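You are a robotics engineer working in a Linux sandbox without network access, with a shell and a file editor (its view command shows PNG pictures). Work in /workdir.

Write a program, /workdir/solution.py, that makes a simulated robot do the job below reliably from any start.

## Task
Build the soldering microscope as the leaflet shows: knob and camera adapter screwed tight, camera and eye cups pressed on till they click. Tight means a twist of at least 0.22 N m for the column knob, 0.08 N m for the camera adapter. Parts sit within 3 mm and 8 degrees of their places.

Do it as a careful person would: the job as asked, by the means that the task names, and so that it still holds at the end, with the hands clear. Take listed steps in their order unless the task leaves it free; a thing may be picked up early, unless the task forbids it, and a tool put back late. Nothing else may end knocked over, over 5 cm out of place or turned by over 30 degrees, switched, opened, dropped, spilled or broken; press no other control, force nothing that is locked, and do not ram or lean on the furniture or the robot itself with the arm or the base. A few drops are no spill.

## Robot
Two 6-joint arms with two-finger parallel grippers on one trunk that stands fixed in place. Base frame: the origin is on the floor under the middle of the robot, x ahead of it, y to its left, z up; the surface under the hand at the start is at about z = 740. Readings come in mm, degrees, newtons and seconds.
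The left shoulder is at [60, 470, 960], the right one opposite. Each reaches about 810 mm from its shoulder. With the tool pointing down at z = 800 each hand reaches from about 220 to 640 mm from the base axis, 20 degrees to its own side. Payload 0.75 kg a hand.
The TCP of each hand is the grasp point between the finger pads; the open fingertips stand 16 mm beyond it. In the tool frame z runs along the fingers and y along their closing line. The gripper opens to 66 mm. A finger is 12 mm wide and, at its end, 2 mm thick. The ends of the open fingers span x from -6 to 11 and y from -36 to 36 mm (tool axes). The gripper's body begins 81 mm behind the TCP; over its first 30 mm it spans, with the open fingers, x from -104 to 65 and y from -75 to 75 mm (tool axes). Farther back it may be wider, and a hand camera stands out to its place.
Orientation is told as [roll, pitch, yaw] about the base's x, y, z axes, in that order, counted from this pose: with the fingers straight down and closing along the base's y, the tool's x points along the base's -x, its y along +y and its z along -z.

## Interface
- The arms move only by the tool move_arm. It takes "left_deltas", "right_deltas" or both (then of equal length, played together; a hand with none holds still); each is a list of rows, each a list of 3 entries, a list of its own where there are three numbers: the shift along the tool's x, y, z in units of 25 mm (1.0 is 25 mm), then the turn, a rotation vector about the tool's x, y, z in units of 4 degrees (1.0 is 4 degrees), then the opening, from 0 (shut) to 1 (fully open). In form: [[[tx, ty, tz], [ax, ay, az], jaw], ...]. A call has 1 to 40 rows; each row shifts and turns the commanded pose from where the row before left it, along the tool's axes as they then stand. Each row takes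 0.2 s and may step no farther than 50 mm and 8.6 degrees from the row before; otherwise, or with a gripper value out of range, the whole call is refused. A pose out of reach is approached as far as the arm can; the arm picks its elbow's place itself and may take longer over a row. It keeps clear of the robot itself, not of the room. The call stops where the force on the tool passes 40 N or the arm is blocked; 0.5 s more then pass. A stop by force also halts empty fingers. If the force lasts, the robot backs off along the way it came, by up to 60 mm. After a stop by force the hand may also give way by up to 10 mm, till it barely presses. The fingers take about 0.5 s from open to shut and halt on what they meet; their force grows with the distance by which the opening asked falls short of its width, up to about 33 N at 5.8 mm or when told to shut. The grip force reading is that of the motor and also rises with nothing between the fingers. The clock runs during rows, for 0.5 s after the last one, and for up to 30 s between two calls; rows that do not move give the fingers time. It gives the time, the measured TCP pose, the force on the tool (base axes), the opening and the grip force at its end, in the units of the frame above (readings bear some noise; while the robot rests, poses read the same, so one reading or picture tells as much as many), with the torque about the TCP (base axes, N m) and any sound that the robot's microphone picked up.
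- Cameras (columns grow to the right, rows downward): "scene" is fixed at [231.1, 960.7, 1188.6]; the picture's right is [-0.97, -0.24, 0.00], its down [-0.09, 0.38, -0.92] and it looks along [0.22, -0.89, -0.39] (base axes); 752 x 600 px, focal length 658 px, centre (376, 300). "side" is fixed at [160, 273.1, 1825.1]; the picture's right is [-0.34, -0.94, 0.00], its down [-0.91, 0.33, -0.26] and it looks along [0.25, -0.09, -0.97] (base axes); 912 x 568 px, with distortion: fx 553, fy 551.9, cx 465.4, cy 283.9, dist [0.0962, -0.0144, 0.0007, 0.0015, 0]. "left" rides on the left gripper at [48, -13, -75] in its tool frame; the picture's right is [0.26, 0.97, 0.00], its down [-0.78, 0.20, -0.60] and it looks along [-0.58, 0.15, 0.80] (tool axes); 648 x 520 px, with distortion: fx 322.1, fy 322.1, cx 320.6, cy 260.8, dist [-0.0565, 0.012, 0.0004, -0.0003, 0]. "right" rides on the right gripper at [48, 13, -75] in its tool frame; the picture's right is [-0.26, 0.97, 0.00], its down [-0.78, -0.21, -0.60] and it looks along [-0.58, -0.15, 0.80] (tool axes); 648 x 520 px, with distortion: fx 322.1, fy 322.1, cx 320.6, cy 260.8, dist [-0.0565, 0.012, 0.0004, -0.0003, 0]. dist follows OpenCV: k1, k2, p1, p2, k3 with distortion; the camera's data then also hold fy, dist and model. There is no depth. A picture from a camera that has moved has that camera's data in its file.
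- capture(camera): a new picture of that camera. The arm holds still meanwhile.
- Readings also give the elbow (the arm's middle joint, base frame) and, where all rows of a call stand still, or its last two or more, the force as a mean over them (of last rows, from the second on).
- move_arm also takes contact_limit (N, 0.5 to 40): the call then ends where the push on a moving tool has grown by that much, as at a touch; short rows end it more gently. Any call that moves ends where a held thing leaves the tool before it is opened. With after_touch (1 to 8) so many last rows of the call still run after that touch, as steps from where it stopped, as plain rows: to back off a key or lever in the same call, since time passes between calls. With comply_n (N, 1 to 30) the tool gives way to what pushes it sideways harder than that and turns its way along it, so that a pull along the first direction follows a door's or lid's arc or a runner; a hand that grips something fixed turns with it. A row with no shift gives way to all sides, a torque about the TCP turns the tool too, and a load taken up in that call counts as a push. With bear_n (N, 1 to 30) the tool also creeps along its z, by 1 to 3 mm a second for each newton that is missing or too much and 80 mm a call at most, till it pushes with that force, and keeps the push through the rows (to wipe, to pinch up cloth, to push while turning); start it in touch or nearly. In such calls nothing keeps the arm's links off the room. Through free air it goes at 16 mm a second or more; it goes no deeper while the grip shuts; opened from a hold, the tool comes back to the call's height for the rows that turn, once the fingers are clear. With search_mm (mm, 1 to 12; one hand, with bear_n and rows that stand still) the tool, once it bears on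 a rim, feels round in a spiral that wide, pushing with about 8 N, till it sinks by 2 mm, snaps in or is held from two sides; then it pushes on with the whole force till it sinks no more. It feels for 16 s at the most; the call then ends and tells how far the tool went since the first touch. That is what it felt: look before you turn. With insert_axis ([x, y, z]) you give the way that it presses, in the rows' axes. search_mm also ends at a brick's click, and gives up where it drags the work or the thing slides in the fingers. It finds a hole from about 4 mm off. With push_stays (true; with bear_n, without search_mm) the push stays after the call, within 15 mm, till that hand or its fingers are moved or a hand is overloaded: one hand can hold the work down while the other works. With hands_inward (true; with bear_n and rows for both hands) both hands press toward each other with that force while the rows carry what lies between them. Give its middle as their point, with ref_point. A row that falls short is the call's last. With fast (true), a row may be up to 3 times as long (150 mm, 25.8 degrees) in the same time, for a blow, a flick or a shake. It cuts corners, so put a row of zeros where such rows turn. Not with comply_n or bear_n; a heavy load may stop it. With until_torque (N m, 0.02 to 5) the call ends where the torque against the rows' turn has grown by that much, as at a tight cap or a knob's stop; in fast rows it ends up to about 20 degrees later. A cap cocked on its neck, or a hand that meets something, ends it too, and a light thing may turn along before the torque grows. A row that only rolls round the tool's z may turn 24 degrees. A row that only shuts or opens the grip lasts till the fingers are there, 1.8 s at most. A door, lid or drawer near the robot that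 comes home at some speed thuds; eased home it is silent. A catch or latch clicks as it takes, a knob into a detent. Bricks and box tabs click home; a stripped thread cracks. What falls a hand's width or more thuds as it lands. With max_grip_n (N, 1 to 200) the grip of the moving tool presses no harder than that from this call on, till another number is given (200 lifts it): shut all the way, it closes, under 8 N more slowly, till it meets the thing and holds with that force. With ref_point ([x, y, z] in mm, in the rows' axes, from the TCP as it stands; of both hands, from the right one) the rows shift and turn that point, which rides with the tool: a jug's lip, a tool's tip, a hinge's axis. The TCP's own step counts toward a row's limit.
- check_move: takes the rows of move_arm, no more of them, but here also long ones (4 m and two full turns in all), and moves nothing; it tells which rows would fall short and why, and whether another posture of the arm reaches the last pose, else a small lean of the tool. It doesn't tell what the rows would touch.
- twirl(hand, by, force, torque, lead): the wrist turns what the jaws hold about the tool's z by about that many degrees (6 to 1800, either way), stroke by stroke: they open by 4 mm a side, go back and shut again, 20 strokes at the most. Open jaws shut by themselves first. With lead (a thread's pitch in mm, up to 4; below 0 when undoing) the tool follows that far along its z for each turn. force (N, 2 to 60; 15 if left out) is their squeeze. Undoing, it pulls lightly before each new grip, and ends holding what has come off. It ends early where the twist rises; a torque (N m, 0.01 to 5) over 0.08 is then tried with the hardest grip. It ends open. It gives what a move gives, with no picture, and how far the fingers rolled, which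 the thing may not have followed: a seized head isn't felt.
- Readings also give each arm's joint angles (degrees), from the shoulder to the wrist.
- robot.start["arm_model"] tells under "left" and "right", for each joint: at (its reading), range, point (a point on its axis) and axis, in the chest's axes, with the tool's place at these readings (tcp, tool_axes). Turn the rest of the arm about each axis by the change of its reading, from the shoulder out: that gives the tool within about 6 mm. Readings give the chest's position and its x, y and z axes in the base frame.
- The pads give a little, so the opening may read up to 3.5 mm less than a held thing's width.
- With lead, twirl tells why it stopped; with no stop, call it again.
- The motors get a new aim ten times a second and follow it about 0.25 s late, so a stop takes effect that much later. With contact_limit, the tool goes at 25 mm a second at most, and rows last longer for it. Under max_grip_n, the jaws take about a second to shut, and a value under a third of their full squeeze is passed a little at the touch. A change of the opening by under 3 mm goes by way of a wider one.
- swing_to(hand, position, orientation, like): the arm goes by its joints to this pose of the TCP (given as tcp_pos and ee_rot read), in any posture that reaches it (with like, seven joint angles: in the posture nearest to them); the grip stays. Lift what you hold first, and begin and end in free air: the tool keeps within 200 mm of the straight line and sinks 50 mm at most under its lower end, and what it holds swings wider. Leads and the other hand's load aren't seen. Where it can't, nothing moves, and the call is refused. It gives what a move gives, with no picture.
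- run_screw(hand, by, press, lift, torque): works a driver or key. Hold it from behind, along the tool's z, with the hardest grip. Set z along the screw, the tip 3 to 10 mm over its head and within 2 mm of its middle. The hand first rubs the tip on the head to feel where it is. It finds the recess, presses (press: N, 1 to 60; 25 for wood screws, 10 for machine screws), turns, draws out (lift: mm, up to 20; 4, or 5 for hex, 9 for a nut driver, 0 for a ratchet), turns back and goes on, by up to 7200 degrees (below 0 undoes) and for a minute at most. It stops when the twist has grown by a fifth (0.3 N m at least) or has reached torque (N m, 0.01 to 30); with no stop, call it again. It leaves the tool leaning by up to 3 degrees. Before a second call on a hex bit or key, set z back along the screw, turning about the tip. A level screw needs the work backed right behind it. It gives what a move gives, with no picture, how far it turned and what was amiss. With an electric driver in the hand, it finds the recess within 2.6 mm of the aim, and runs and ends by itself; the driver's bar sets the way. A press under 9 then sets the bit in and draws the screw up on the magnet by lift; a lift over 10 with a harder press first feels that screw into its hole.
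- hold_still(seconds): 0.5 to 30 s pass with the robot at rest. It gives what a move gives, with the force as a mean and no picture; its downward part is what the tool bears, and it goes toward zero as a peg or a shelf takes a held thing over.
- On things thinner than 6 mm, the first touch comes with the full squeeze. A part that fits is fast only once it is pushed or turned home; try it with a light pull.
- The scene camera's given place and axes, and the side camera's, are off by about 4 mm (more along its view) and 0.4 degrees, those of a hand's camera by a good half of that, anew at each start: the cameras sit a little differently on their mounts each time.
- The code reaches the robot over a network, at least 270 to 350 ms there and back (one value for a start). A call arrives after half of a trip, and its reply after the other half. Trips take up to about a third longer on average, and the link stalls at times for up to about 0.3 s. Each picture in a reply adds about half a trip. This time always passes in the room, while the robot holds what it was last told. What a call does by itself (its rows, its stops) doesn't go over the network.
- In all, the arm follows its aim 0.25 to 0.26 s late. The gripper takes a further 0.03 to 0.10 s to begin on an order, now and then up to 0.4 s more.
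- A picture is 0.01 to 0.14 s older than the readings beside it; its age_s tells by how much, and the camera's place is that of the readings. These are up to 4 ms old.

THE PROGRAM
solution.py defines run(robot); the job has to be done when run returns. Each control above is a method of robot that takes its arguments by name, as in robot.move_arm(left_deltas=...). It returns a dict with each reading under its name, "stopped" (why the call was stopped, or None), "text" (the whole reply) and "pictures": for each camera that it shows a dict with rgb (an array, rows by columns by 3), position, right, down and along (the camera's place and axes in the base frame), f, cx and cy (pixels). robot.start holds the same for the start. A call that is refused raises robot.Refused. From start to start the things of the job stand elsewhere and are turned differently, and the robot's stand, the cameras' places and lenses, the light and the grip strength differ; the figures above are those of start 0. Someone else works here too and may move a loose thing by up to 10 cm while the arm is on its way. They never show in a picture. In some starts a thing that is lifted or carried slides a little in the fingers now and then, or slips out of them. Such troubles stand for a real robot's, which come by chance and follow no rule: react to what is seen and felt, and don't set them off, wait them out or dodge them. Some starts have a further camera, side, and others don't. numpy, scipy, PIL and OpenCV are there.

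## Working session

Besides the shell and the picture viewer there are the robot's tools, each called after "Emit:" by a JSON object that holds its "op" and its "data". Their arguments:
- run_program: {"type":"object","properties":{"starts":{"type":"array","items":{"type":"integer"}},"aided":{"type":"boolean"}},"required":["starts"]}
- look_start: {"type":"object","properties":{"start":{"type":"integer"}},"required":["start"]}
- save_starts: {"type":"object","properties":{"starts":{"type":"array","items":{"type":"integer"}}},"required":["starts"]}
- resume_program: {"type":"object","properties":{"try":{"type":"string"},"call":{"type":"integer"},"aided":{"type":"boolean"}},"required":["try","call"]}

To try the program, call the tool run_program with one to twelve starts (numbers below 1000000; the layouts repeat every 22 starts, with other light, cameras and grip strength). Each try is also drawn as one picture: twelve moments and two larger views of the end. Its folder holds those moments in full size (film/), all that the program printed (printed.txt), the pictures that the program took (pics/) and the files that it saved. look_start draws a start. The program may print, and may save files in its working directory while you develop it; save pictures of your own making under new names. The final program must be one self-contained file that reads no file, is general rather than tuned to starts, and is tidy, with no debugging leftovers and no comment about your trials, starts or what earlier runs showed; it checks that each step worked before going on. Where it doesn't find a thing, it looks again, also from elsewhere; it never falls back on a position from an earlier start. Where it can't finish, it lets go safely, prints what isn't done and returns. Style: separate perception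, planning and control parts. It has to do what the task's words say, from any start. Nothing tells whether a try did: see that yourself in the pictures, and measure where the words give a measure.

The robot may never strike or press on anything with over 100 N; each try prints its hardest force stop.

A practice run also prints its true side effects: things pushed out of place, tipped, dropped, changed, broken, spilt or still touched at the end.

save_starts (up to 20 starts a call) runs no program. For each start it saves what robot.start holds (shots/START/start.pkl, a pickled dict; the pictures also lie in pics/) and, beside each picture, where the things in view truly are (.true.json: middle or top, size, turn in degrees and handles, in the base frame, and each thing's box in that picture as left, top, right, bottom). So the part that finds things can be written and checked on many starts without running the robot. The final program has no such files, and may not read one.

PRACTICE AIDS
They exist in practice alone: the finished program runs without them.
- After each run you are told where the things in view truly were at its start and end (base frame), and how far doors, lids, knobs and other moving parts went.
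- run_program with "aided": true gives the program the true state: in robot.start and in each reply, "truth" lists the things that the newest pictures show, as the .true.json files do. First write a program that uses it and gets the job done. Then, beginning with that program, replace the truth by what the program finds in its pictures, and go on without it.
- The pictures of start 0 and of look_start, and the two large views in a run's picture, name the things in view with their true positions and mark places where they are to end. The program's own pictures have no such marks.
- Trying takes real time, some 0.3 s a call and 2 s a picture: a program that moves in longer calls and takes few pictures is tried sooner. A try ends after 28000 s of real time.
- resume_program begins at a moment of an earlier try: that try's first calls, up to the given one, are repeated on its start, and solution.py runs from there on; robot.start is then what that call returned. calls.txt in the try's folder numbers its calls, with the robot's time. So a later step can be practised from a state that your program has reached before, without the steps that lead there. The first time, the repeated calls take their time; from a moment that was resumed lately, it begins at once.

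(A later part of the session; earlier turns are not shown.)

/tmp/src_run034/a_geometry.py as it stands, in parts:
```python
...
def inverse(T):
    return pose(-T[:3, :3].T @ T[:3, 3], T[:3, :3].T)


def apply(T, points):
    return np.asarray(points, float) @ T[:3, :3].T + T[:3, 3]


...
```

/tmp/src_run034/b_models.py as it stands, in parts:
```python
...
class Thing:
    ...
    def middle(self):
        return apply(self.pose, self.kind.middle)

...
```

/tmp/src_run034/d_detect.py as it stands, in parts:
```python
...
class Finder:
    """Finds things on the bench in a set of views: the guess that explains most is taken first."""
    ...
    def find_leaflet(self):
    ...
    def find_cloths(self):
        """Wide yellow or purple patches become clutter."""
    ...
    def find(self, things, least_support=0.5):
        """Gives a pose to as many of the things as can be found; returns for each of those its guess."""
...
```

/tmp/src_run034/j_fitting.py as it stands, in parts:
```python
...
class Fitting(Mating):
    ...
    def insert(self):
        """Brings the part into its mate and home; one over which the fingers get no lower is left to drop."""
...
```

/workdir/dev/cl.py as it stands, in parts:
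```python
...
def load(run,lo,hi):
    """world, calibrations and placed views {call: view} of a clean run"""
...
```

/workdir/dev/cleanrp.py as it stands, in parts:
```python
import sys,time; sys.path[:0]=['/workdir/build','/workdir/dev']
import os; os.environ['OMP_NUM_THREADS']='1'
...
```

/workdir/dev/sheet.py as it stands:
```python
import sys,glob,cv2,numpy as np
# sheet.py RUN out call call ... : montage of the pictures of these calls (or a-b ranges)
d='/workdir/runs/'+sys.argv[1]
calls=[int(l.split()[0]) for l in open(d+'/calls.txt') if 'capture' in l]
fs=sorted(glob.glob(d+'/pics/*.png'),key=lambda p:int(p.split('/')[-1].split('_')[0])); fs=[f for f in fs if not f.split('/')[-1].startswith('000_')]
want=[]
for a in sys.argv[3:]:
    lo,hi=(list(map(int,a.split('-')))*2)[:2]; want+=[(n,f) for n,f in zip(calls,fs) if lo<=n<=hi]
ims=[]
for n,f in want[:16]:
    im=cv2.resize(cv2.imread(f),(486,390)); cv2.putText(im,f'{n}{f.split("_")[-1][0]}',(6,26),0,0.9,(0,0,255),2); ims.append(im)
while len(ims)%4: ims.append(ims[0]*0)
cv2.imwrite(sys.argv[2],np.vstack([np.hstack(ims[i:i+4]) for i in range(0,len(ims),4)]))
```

View /tmp/a.png

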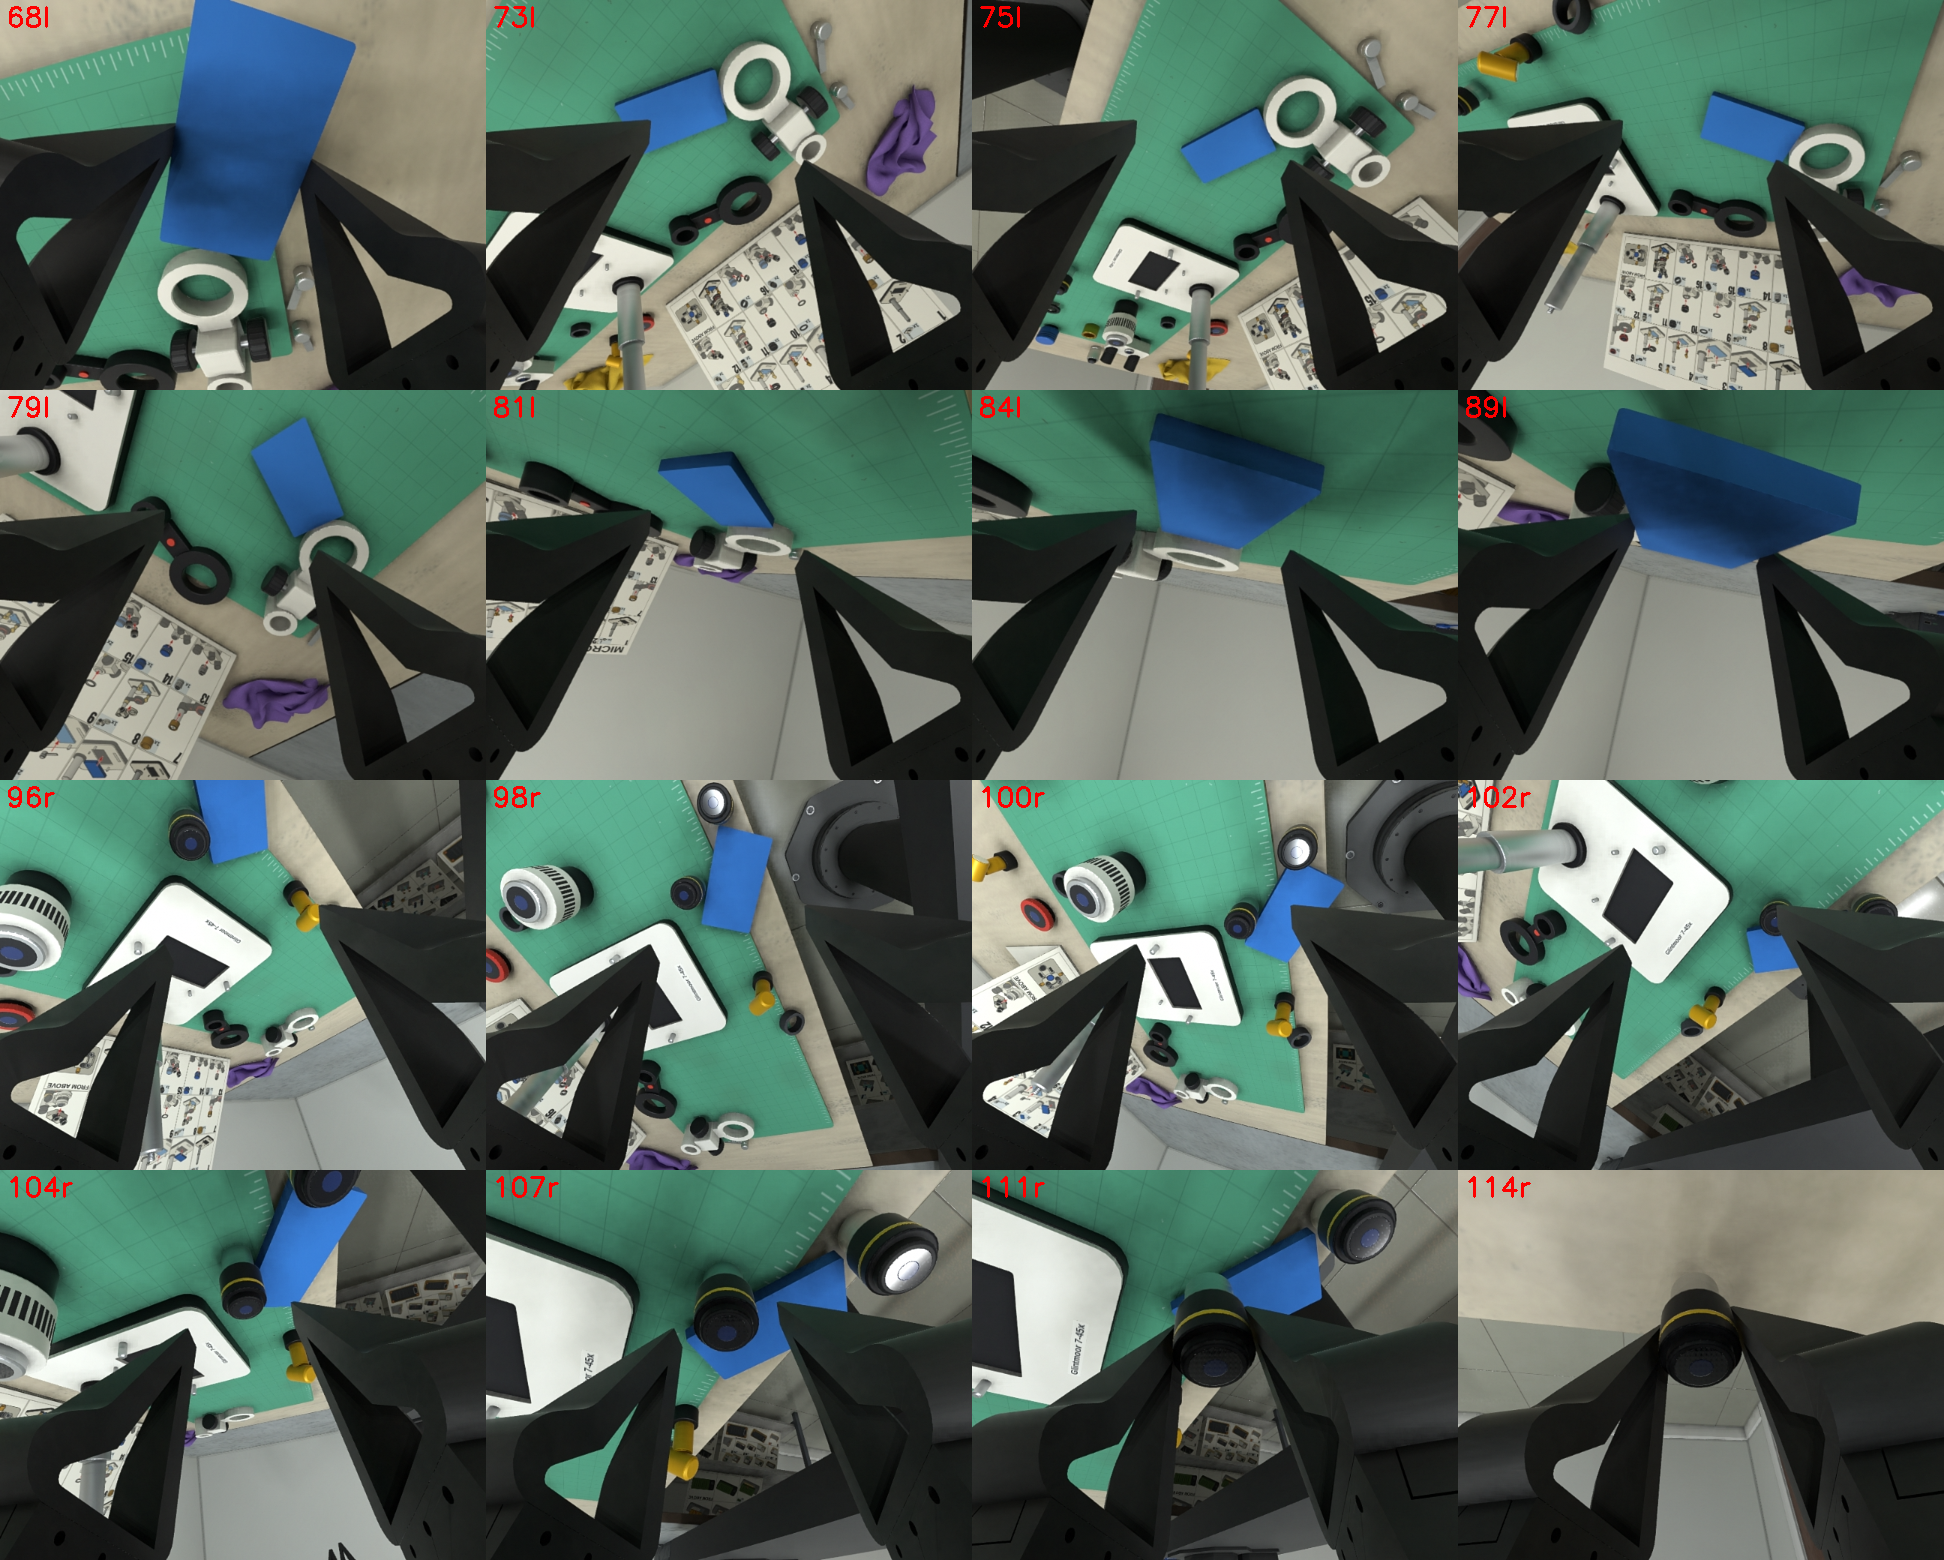

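View /tmp/b.png

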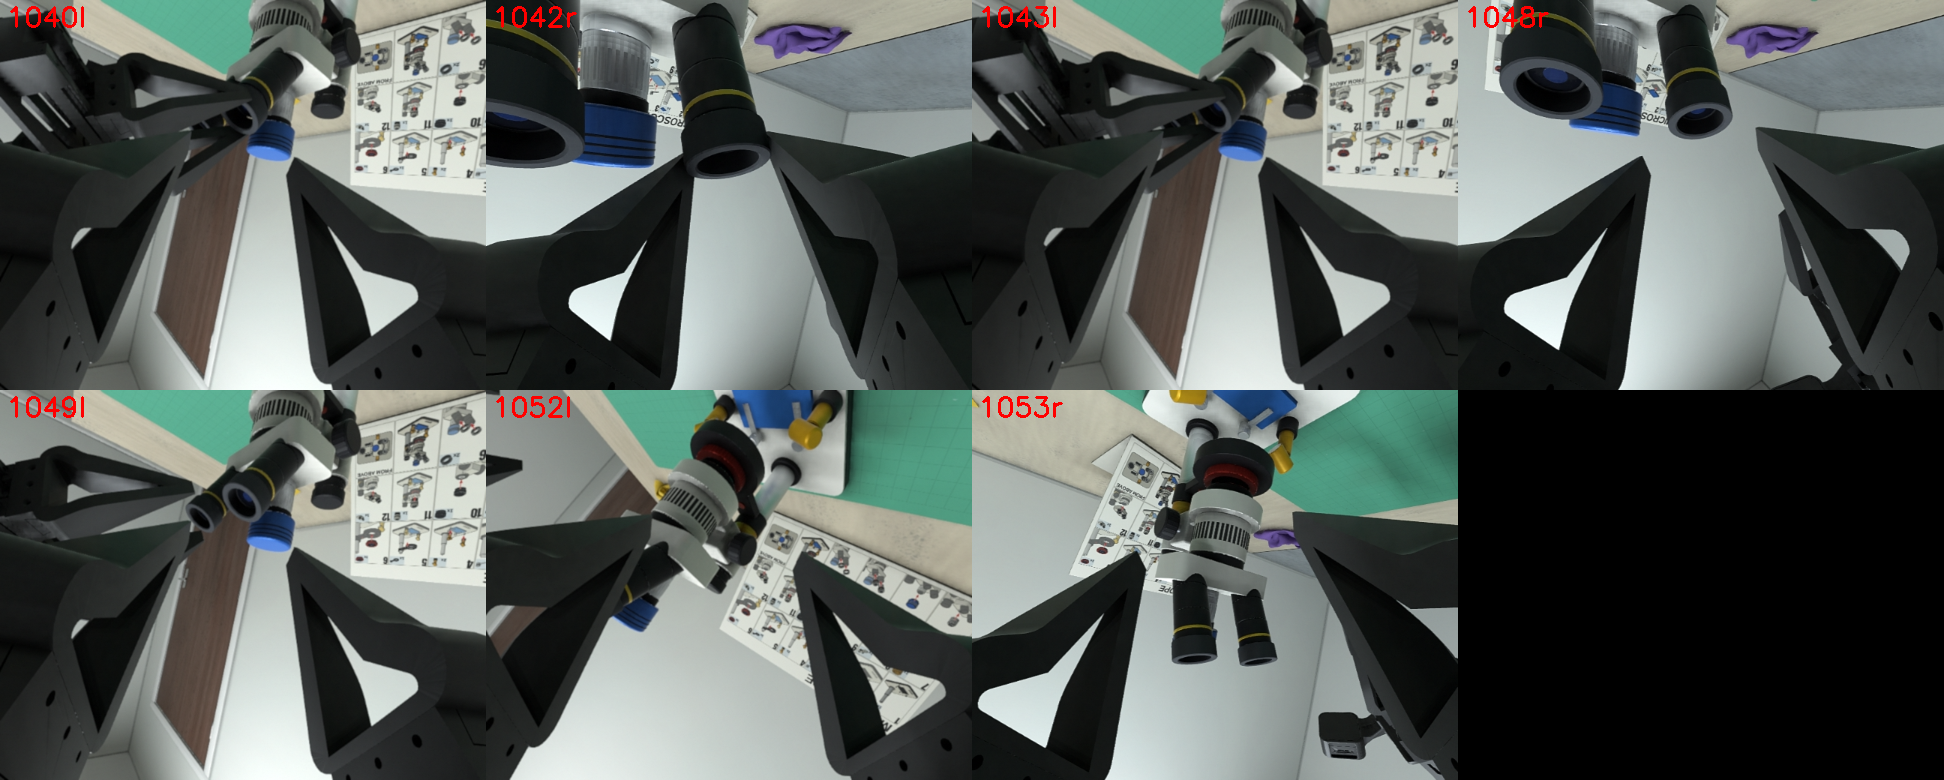

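```bash
cd /workdir && python3 dev/sheet.py 034_start158 /tmp/a.png 119-128; sed -n 119,130p runs/034_start158/calls.txt | tr '\n' ';'; cat > /tmp/t163.py <<'E'
import sys; sys.path.insert(0,'/workdir/dev')
from cl import *
t0=time.time()
d='/workdir/runs/034_start163'
import cl
cl.truth=lambda s:[dict(name='washer',centre=(322,-272,758))]
w,cal,V=load('034_start163',0,62)
print(len(V),time.time()-t0)
views=list(V.values())
f=Finder(views,w); f.find_leaflet(); f.find_cloths()
r=f.find(w.parts)
for t in w.parts: print(t.kind.name, None if t.pose is None else (t.middle.round(), round(r[t].share,2), round(r[t].score), round(r[t].support,2)))
print(time.time()-t0)
# the true clip
for yaw in range(0,360,30):
    pass
import pickle
ims=[]
for n,v in V.items():
    p=apply(inverse(v.pose),np.array([264,284,748.]))
    if p[2]>0:
        print(n,v.hand,p.round())
E
cd dev && timeout 200 python3 /tmp/t163.py
```

```text
119 329.0 s capture;120 336.2 s move_arm;121 336.6 s capture;122 340.5 s move_arm;123 344.1 s move_arm;124 344.4 s capture;125 349.0 s move_arm;126 351.0 s move_arm;127 353.7 s move_arm;128 354.1 s capture;129 362.9 s move_arm;130 363.3 s capture;29 4.899044513702393
stage plate (array([327., 211., 754.]), np.float64(0.87), 45651, np.float64(0.95))
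stage clip (array([351., 124., 757.]), np.float64(0.27), 766, np.float64(0.79))
stage clip (array([723., -21., 749.]), np.float64(0.5), 851, np.float64(0.57))
spot lamp (array([495., 108., 782.]), np.float64(0.87), 10460, np.float64(0.86))
spot lamp (array([399., 307., 782.]), np.float64(0.37), 4601, np.float64(0.86))
ring light (array([511., 204., 761.]), np.float64(0.77), 32685, np.float64(0.88))
guard lens (array([ 560., -419.,  757.]), np.float64(0.69), 7587, np.float64(0.91))
spacer sleeve (array([ 461., -355.,  760.]), np.float64(0.63), 3580, np.float64(0.88))
focus arm (array([589., 419., 770.]), np.float64(0.18), 8332, np.float64(0.91))
column washer (array([ 323., -272.,  758.]), np.float64(0.87), 3358, np.float64(0.85))
column knob (array([ 310., -204.,  761.]), np.float64(0.9), 7740, np.float64(0.8))
zoom body (array([ 599., -149.,  788.]), np.float64(0.62), 20095, np.float64(0.87))
prism head (array([ 559., -276.,  781.]), np.float64(0.65), 40736, np.float64(0.88))
camera adapter (array([ 402., -494.,  759.]), np.float64(0.73), 1968, np.float64(0.84))
camera (array([ 418., -200.,  765.]), np.float64(0.78), 9931, np.float64(0.67))
eyepiece (array([278.,  50., 764.]), np.float64(0.7), 4017, np.float64(0.76))
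eyepiece (array([ 382., -318.,  774.]), np.float64(0.61), 3069, np.float64(0.82))
eye cup (array([ 322., -325.,  756.]), np.float64(0.71), 2191, np.float64(0.88))
eye cup (array([ 373., -405.,  756.]), np.float64(0.79), 1743, np.float64(0.79))
95.07911133766174
3 left [ 231. -217.  143.]
5 left [222. 128. 317.]
7 left [192. -49. 131.]
9 left [ 209. -212.   73.]
11 left [248. 239. 186.]
15 left [222. -85. 199.]
17 left [  49. -148.  161.]
19 left [ -38. -112.  210.]
21 left [209. -56. 235.]
23 left [ 333. -127.   99.]
27 left [ 147. -280.  146.]
29 left [-133. -160.  185.]
32 right [356.   7. 391.]
34 right [ 229. -302.  409.]
36 right [363. -36. 295.]
38 right [389.  -2. 393.]
40 right [-121.  353.  478.]
42 right [586. -94. 114.]
44 right [ 466. -307.  359.]
46 right [296. 263. 414.]
48 right [542. 102. 421.]
50 right [621. -25. 365.]
52 right [ 664. -149.   30.]
54 right [ 741. -401.   97.]
58 right [ 714. -229.  194.]
61 left [ 93. -73. 166.]
```

View /tmp/a.png

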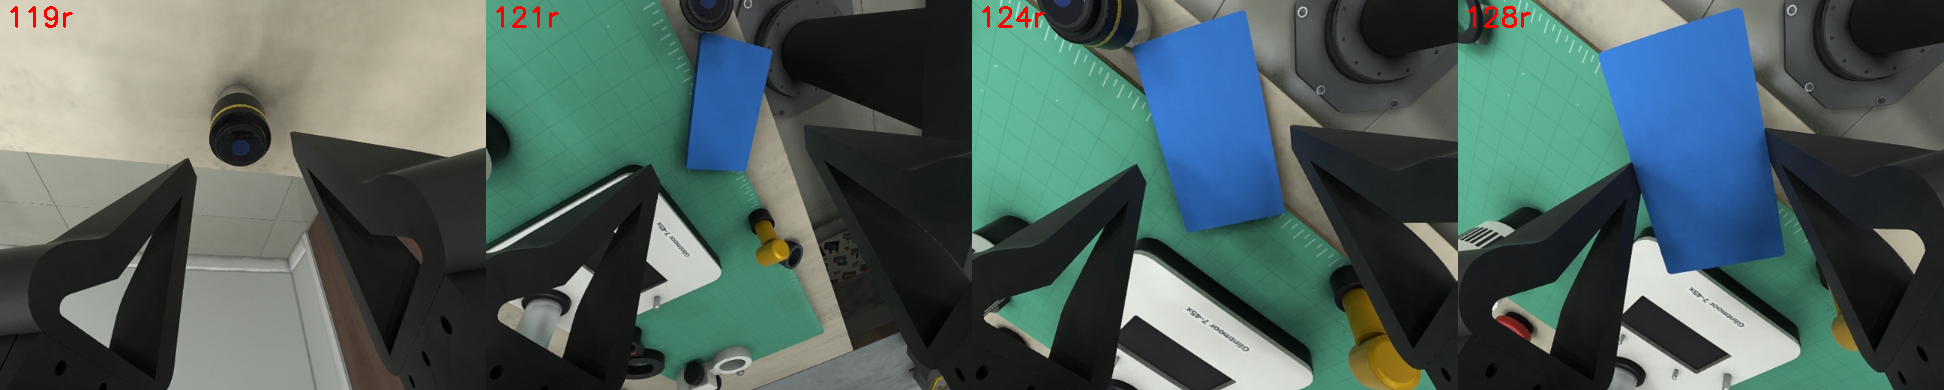

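```bash
cd /workdir && cmp solution.py runs/034_start175/solution.py && echo "same as the tested file"; grep -nE "note\(|tell\(|checkpoint\(|open\(|truth|pickle|imwrite|np\.save|np\.load" solution.py | head; grep -E "^(import|from) " solution.py; grep -l "Undoing" runs/034_*/printed.txt; grep -c slipped runs/034_*/printed.txt
```

```text
same as the tested file
import copy
import functools
import itertools
import math
import re
import cv2
import numpy as np
from scipy.ndimage import map_coordinates
from scipy.sparse.csgraph import dijkstra
from scipy.spatial import ConvexHull
runs/034_start154/printed.txt:0
runs/034_start156/printed.txt:1
runs/034_start157/printed.txt:2
runs/034_start158/printed.txt:2
runs/034_start161/printed.txt:2
runs/034_start163/printed.txt:0
runs/034_start166/printed.txt:0
runs/034_start168/printed.txt:1
runs/034_start170/printed.txt:1
runs/034_start171/printed.txt:0
runs/034_start173/printed.txt:0
runs/034_start175/printed.txt:3
```

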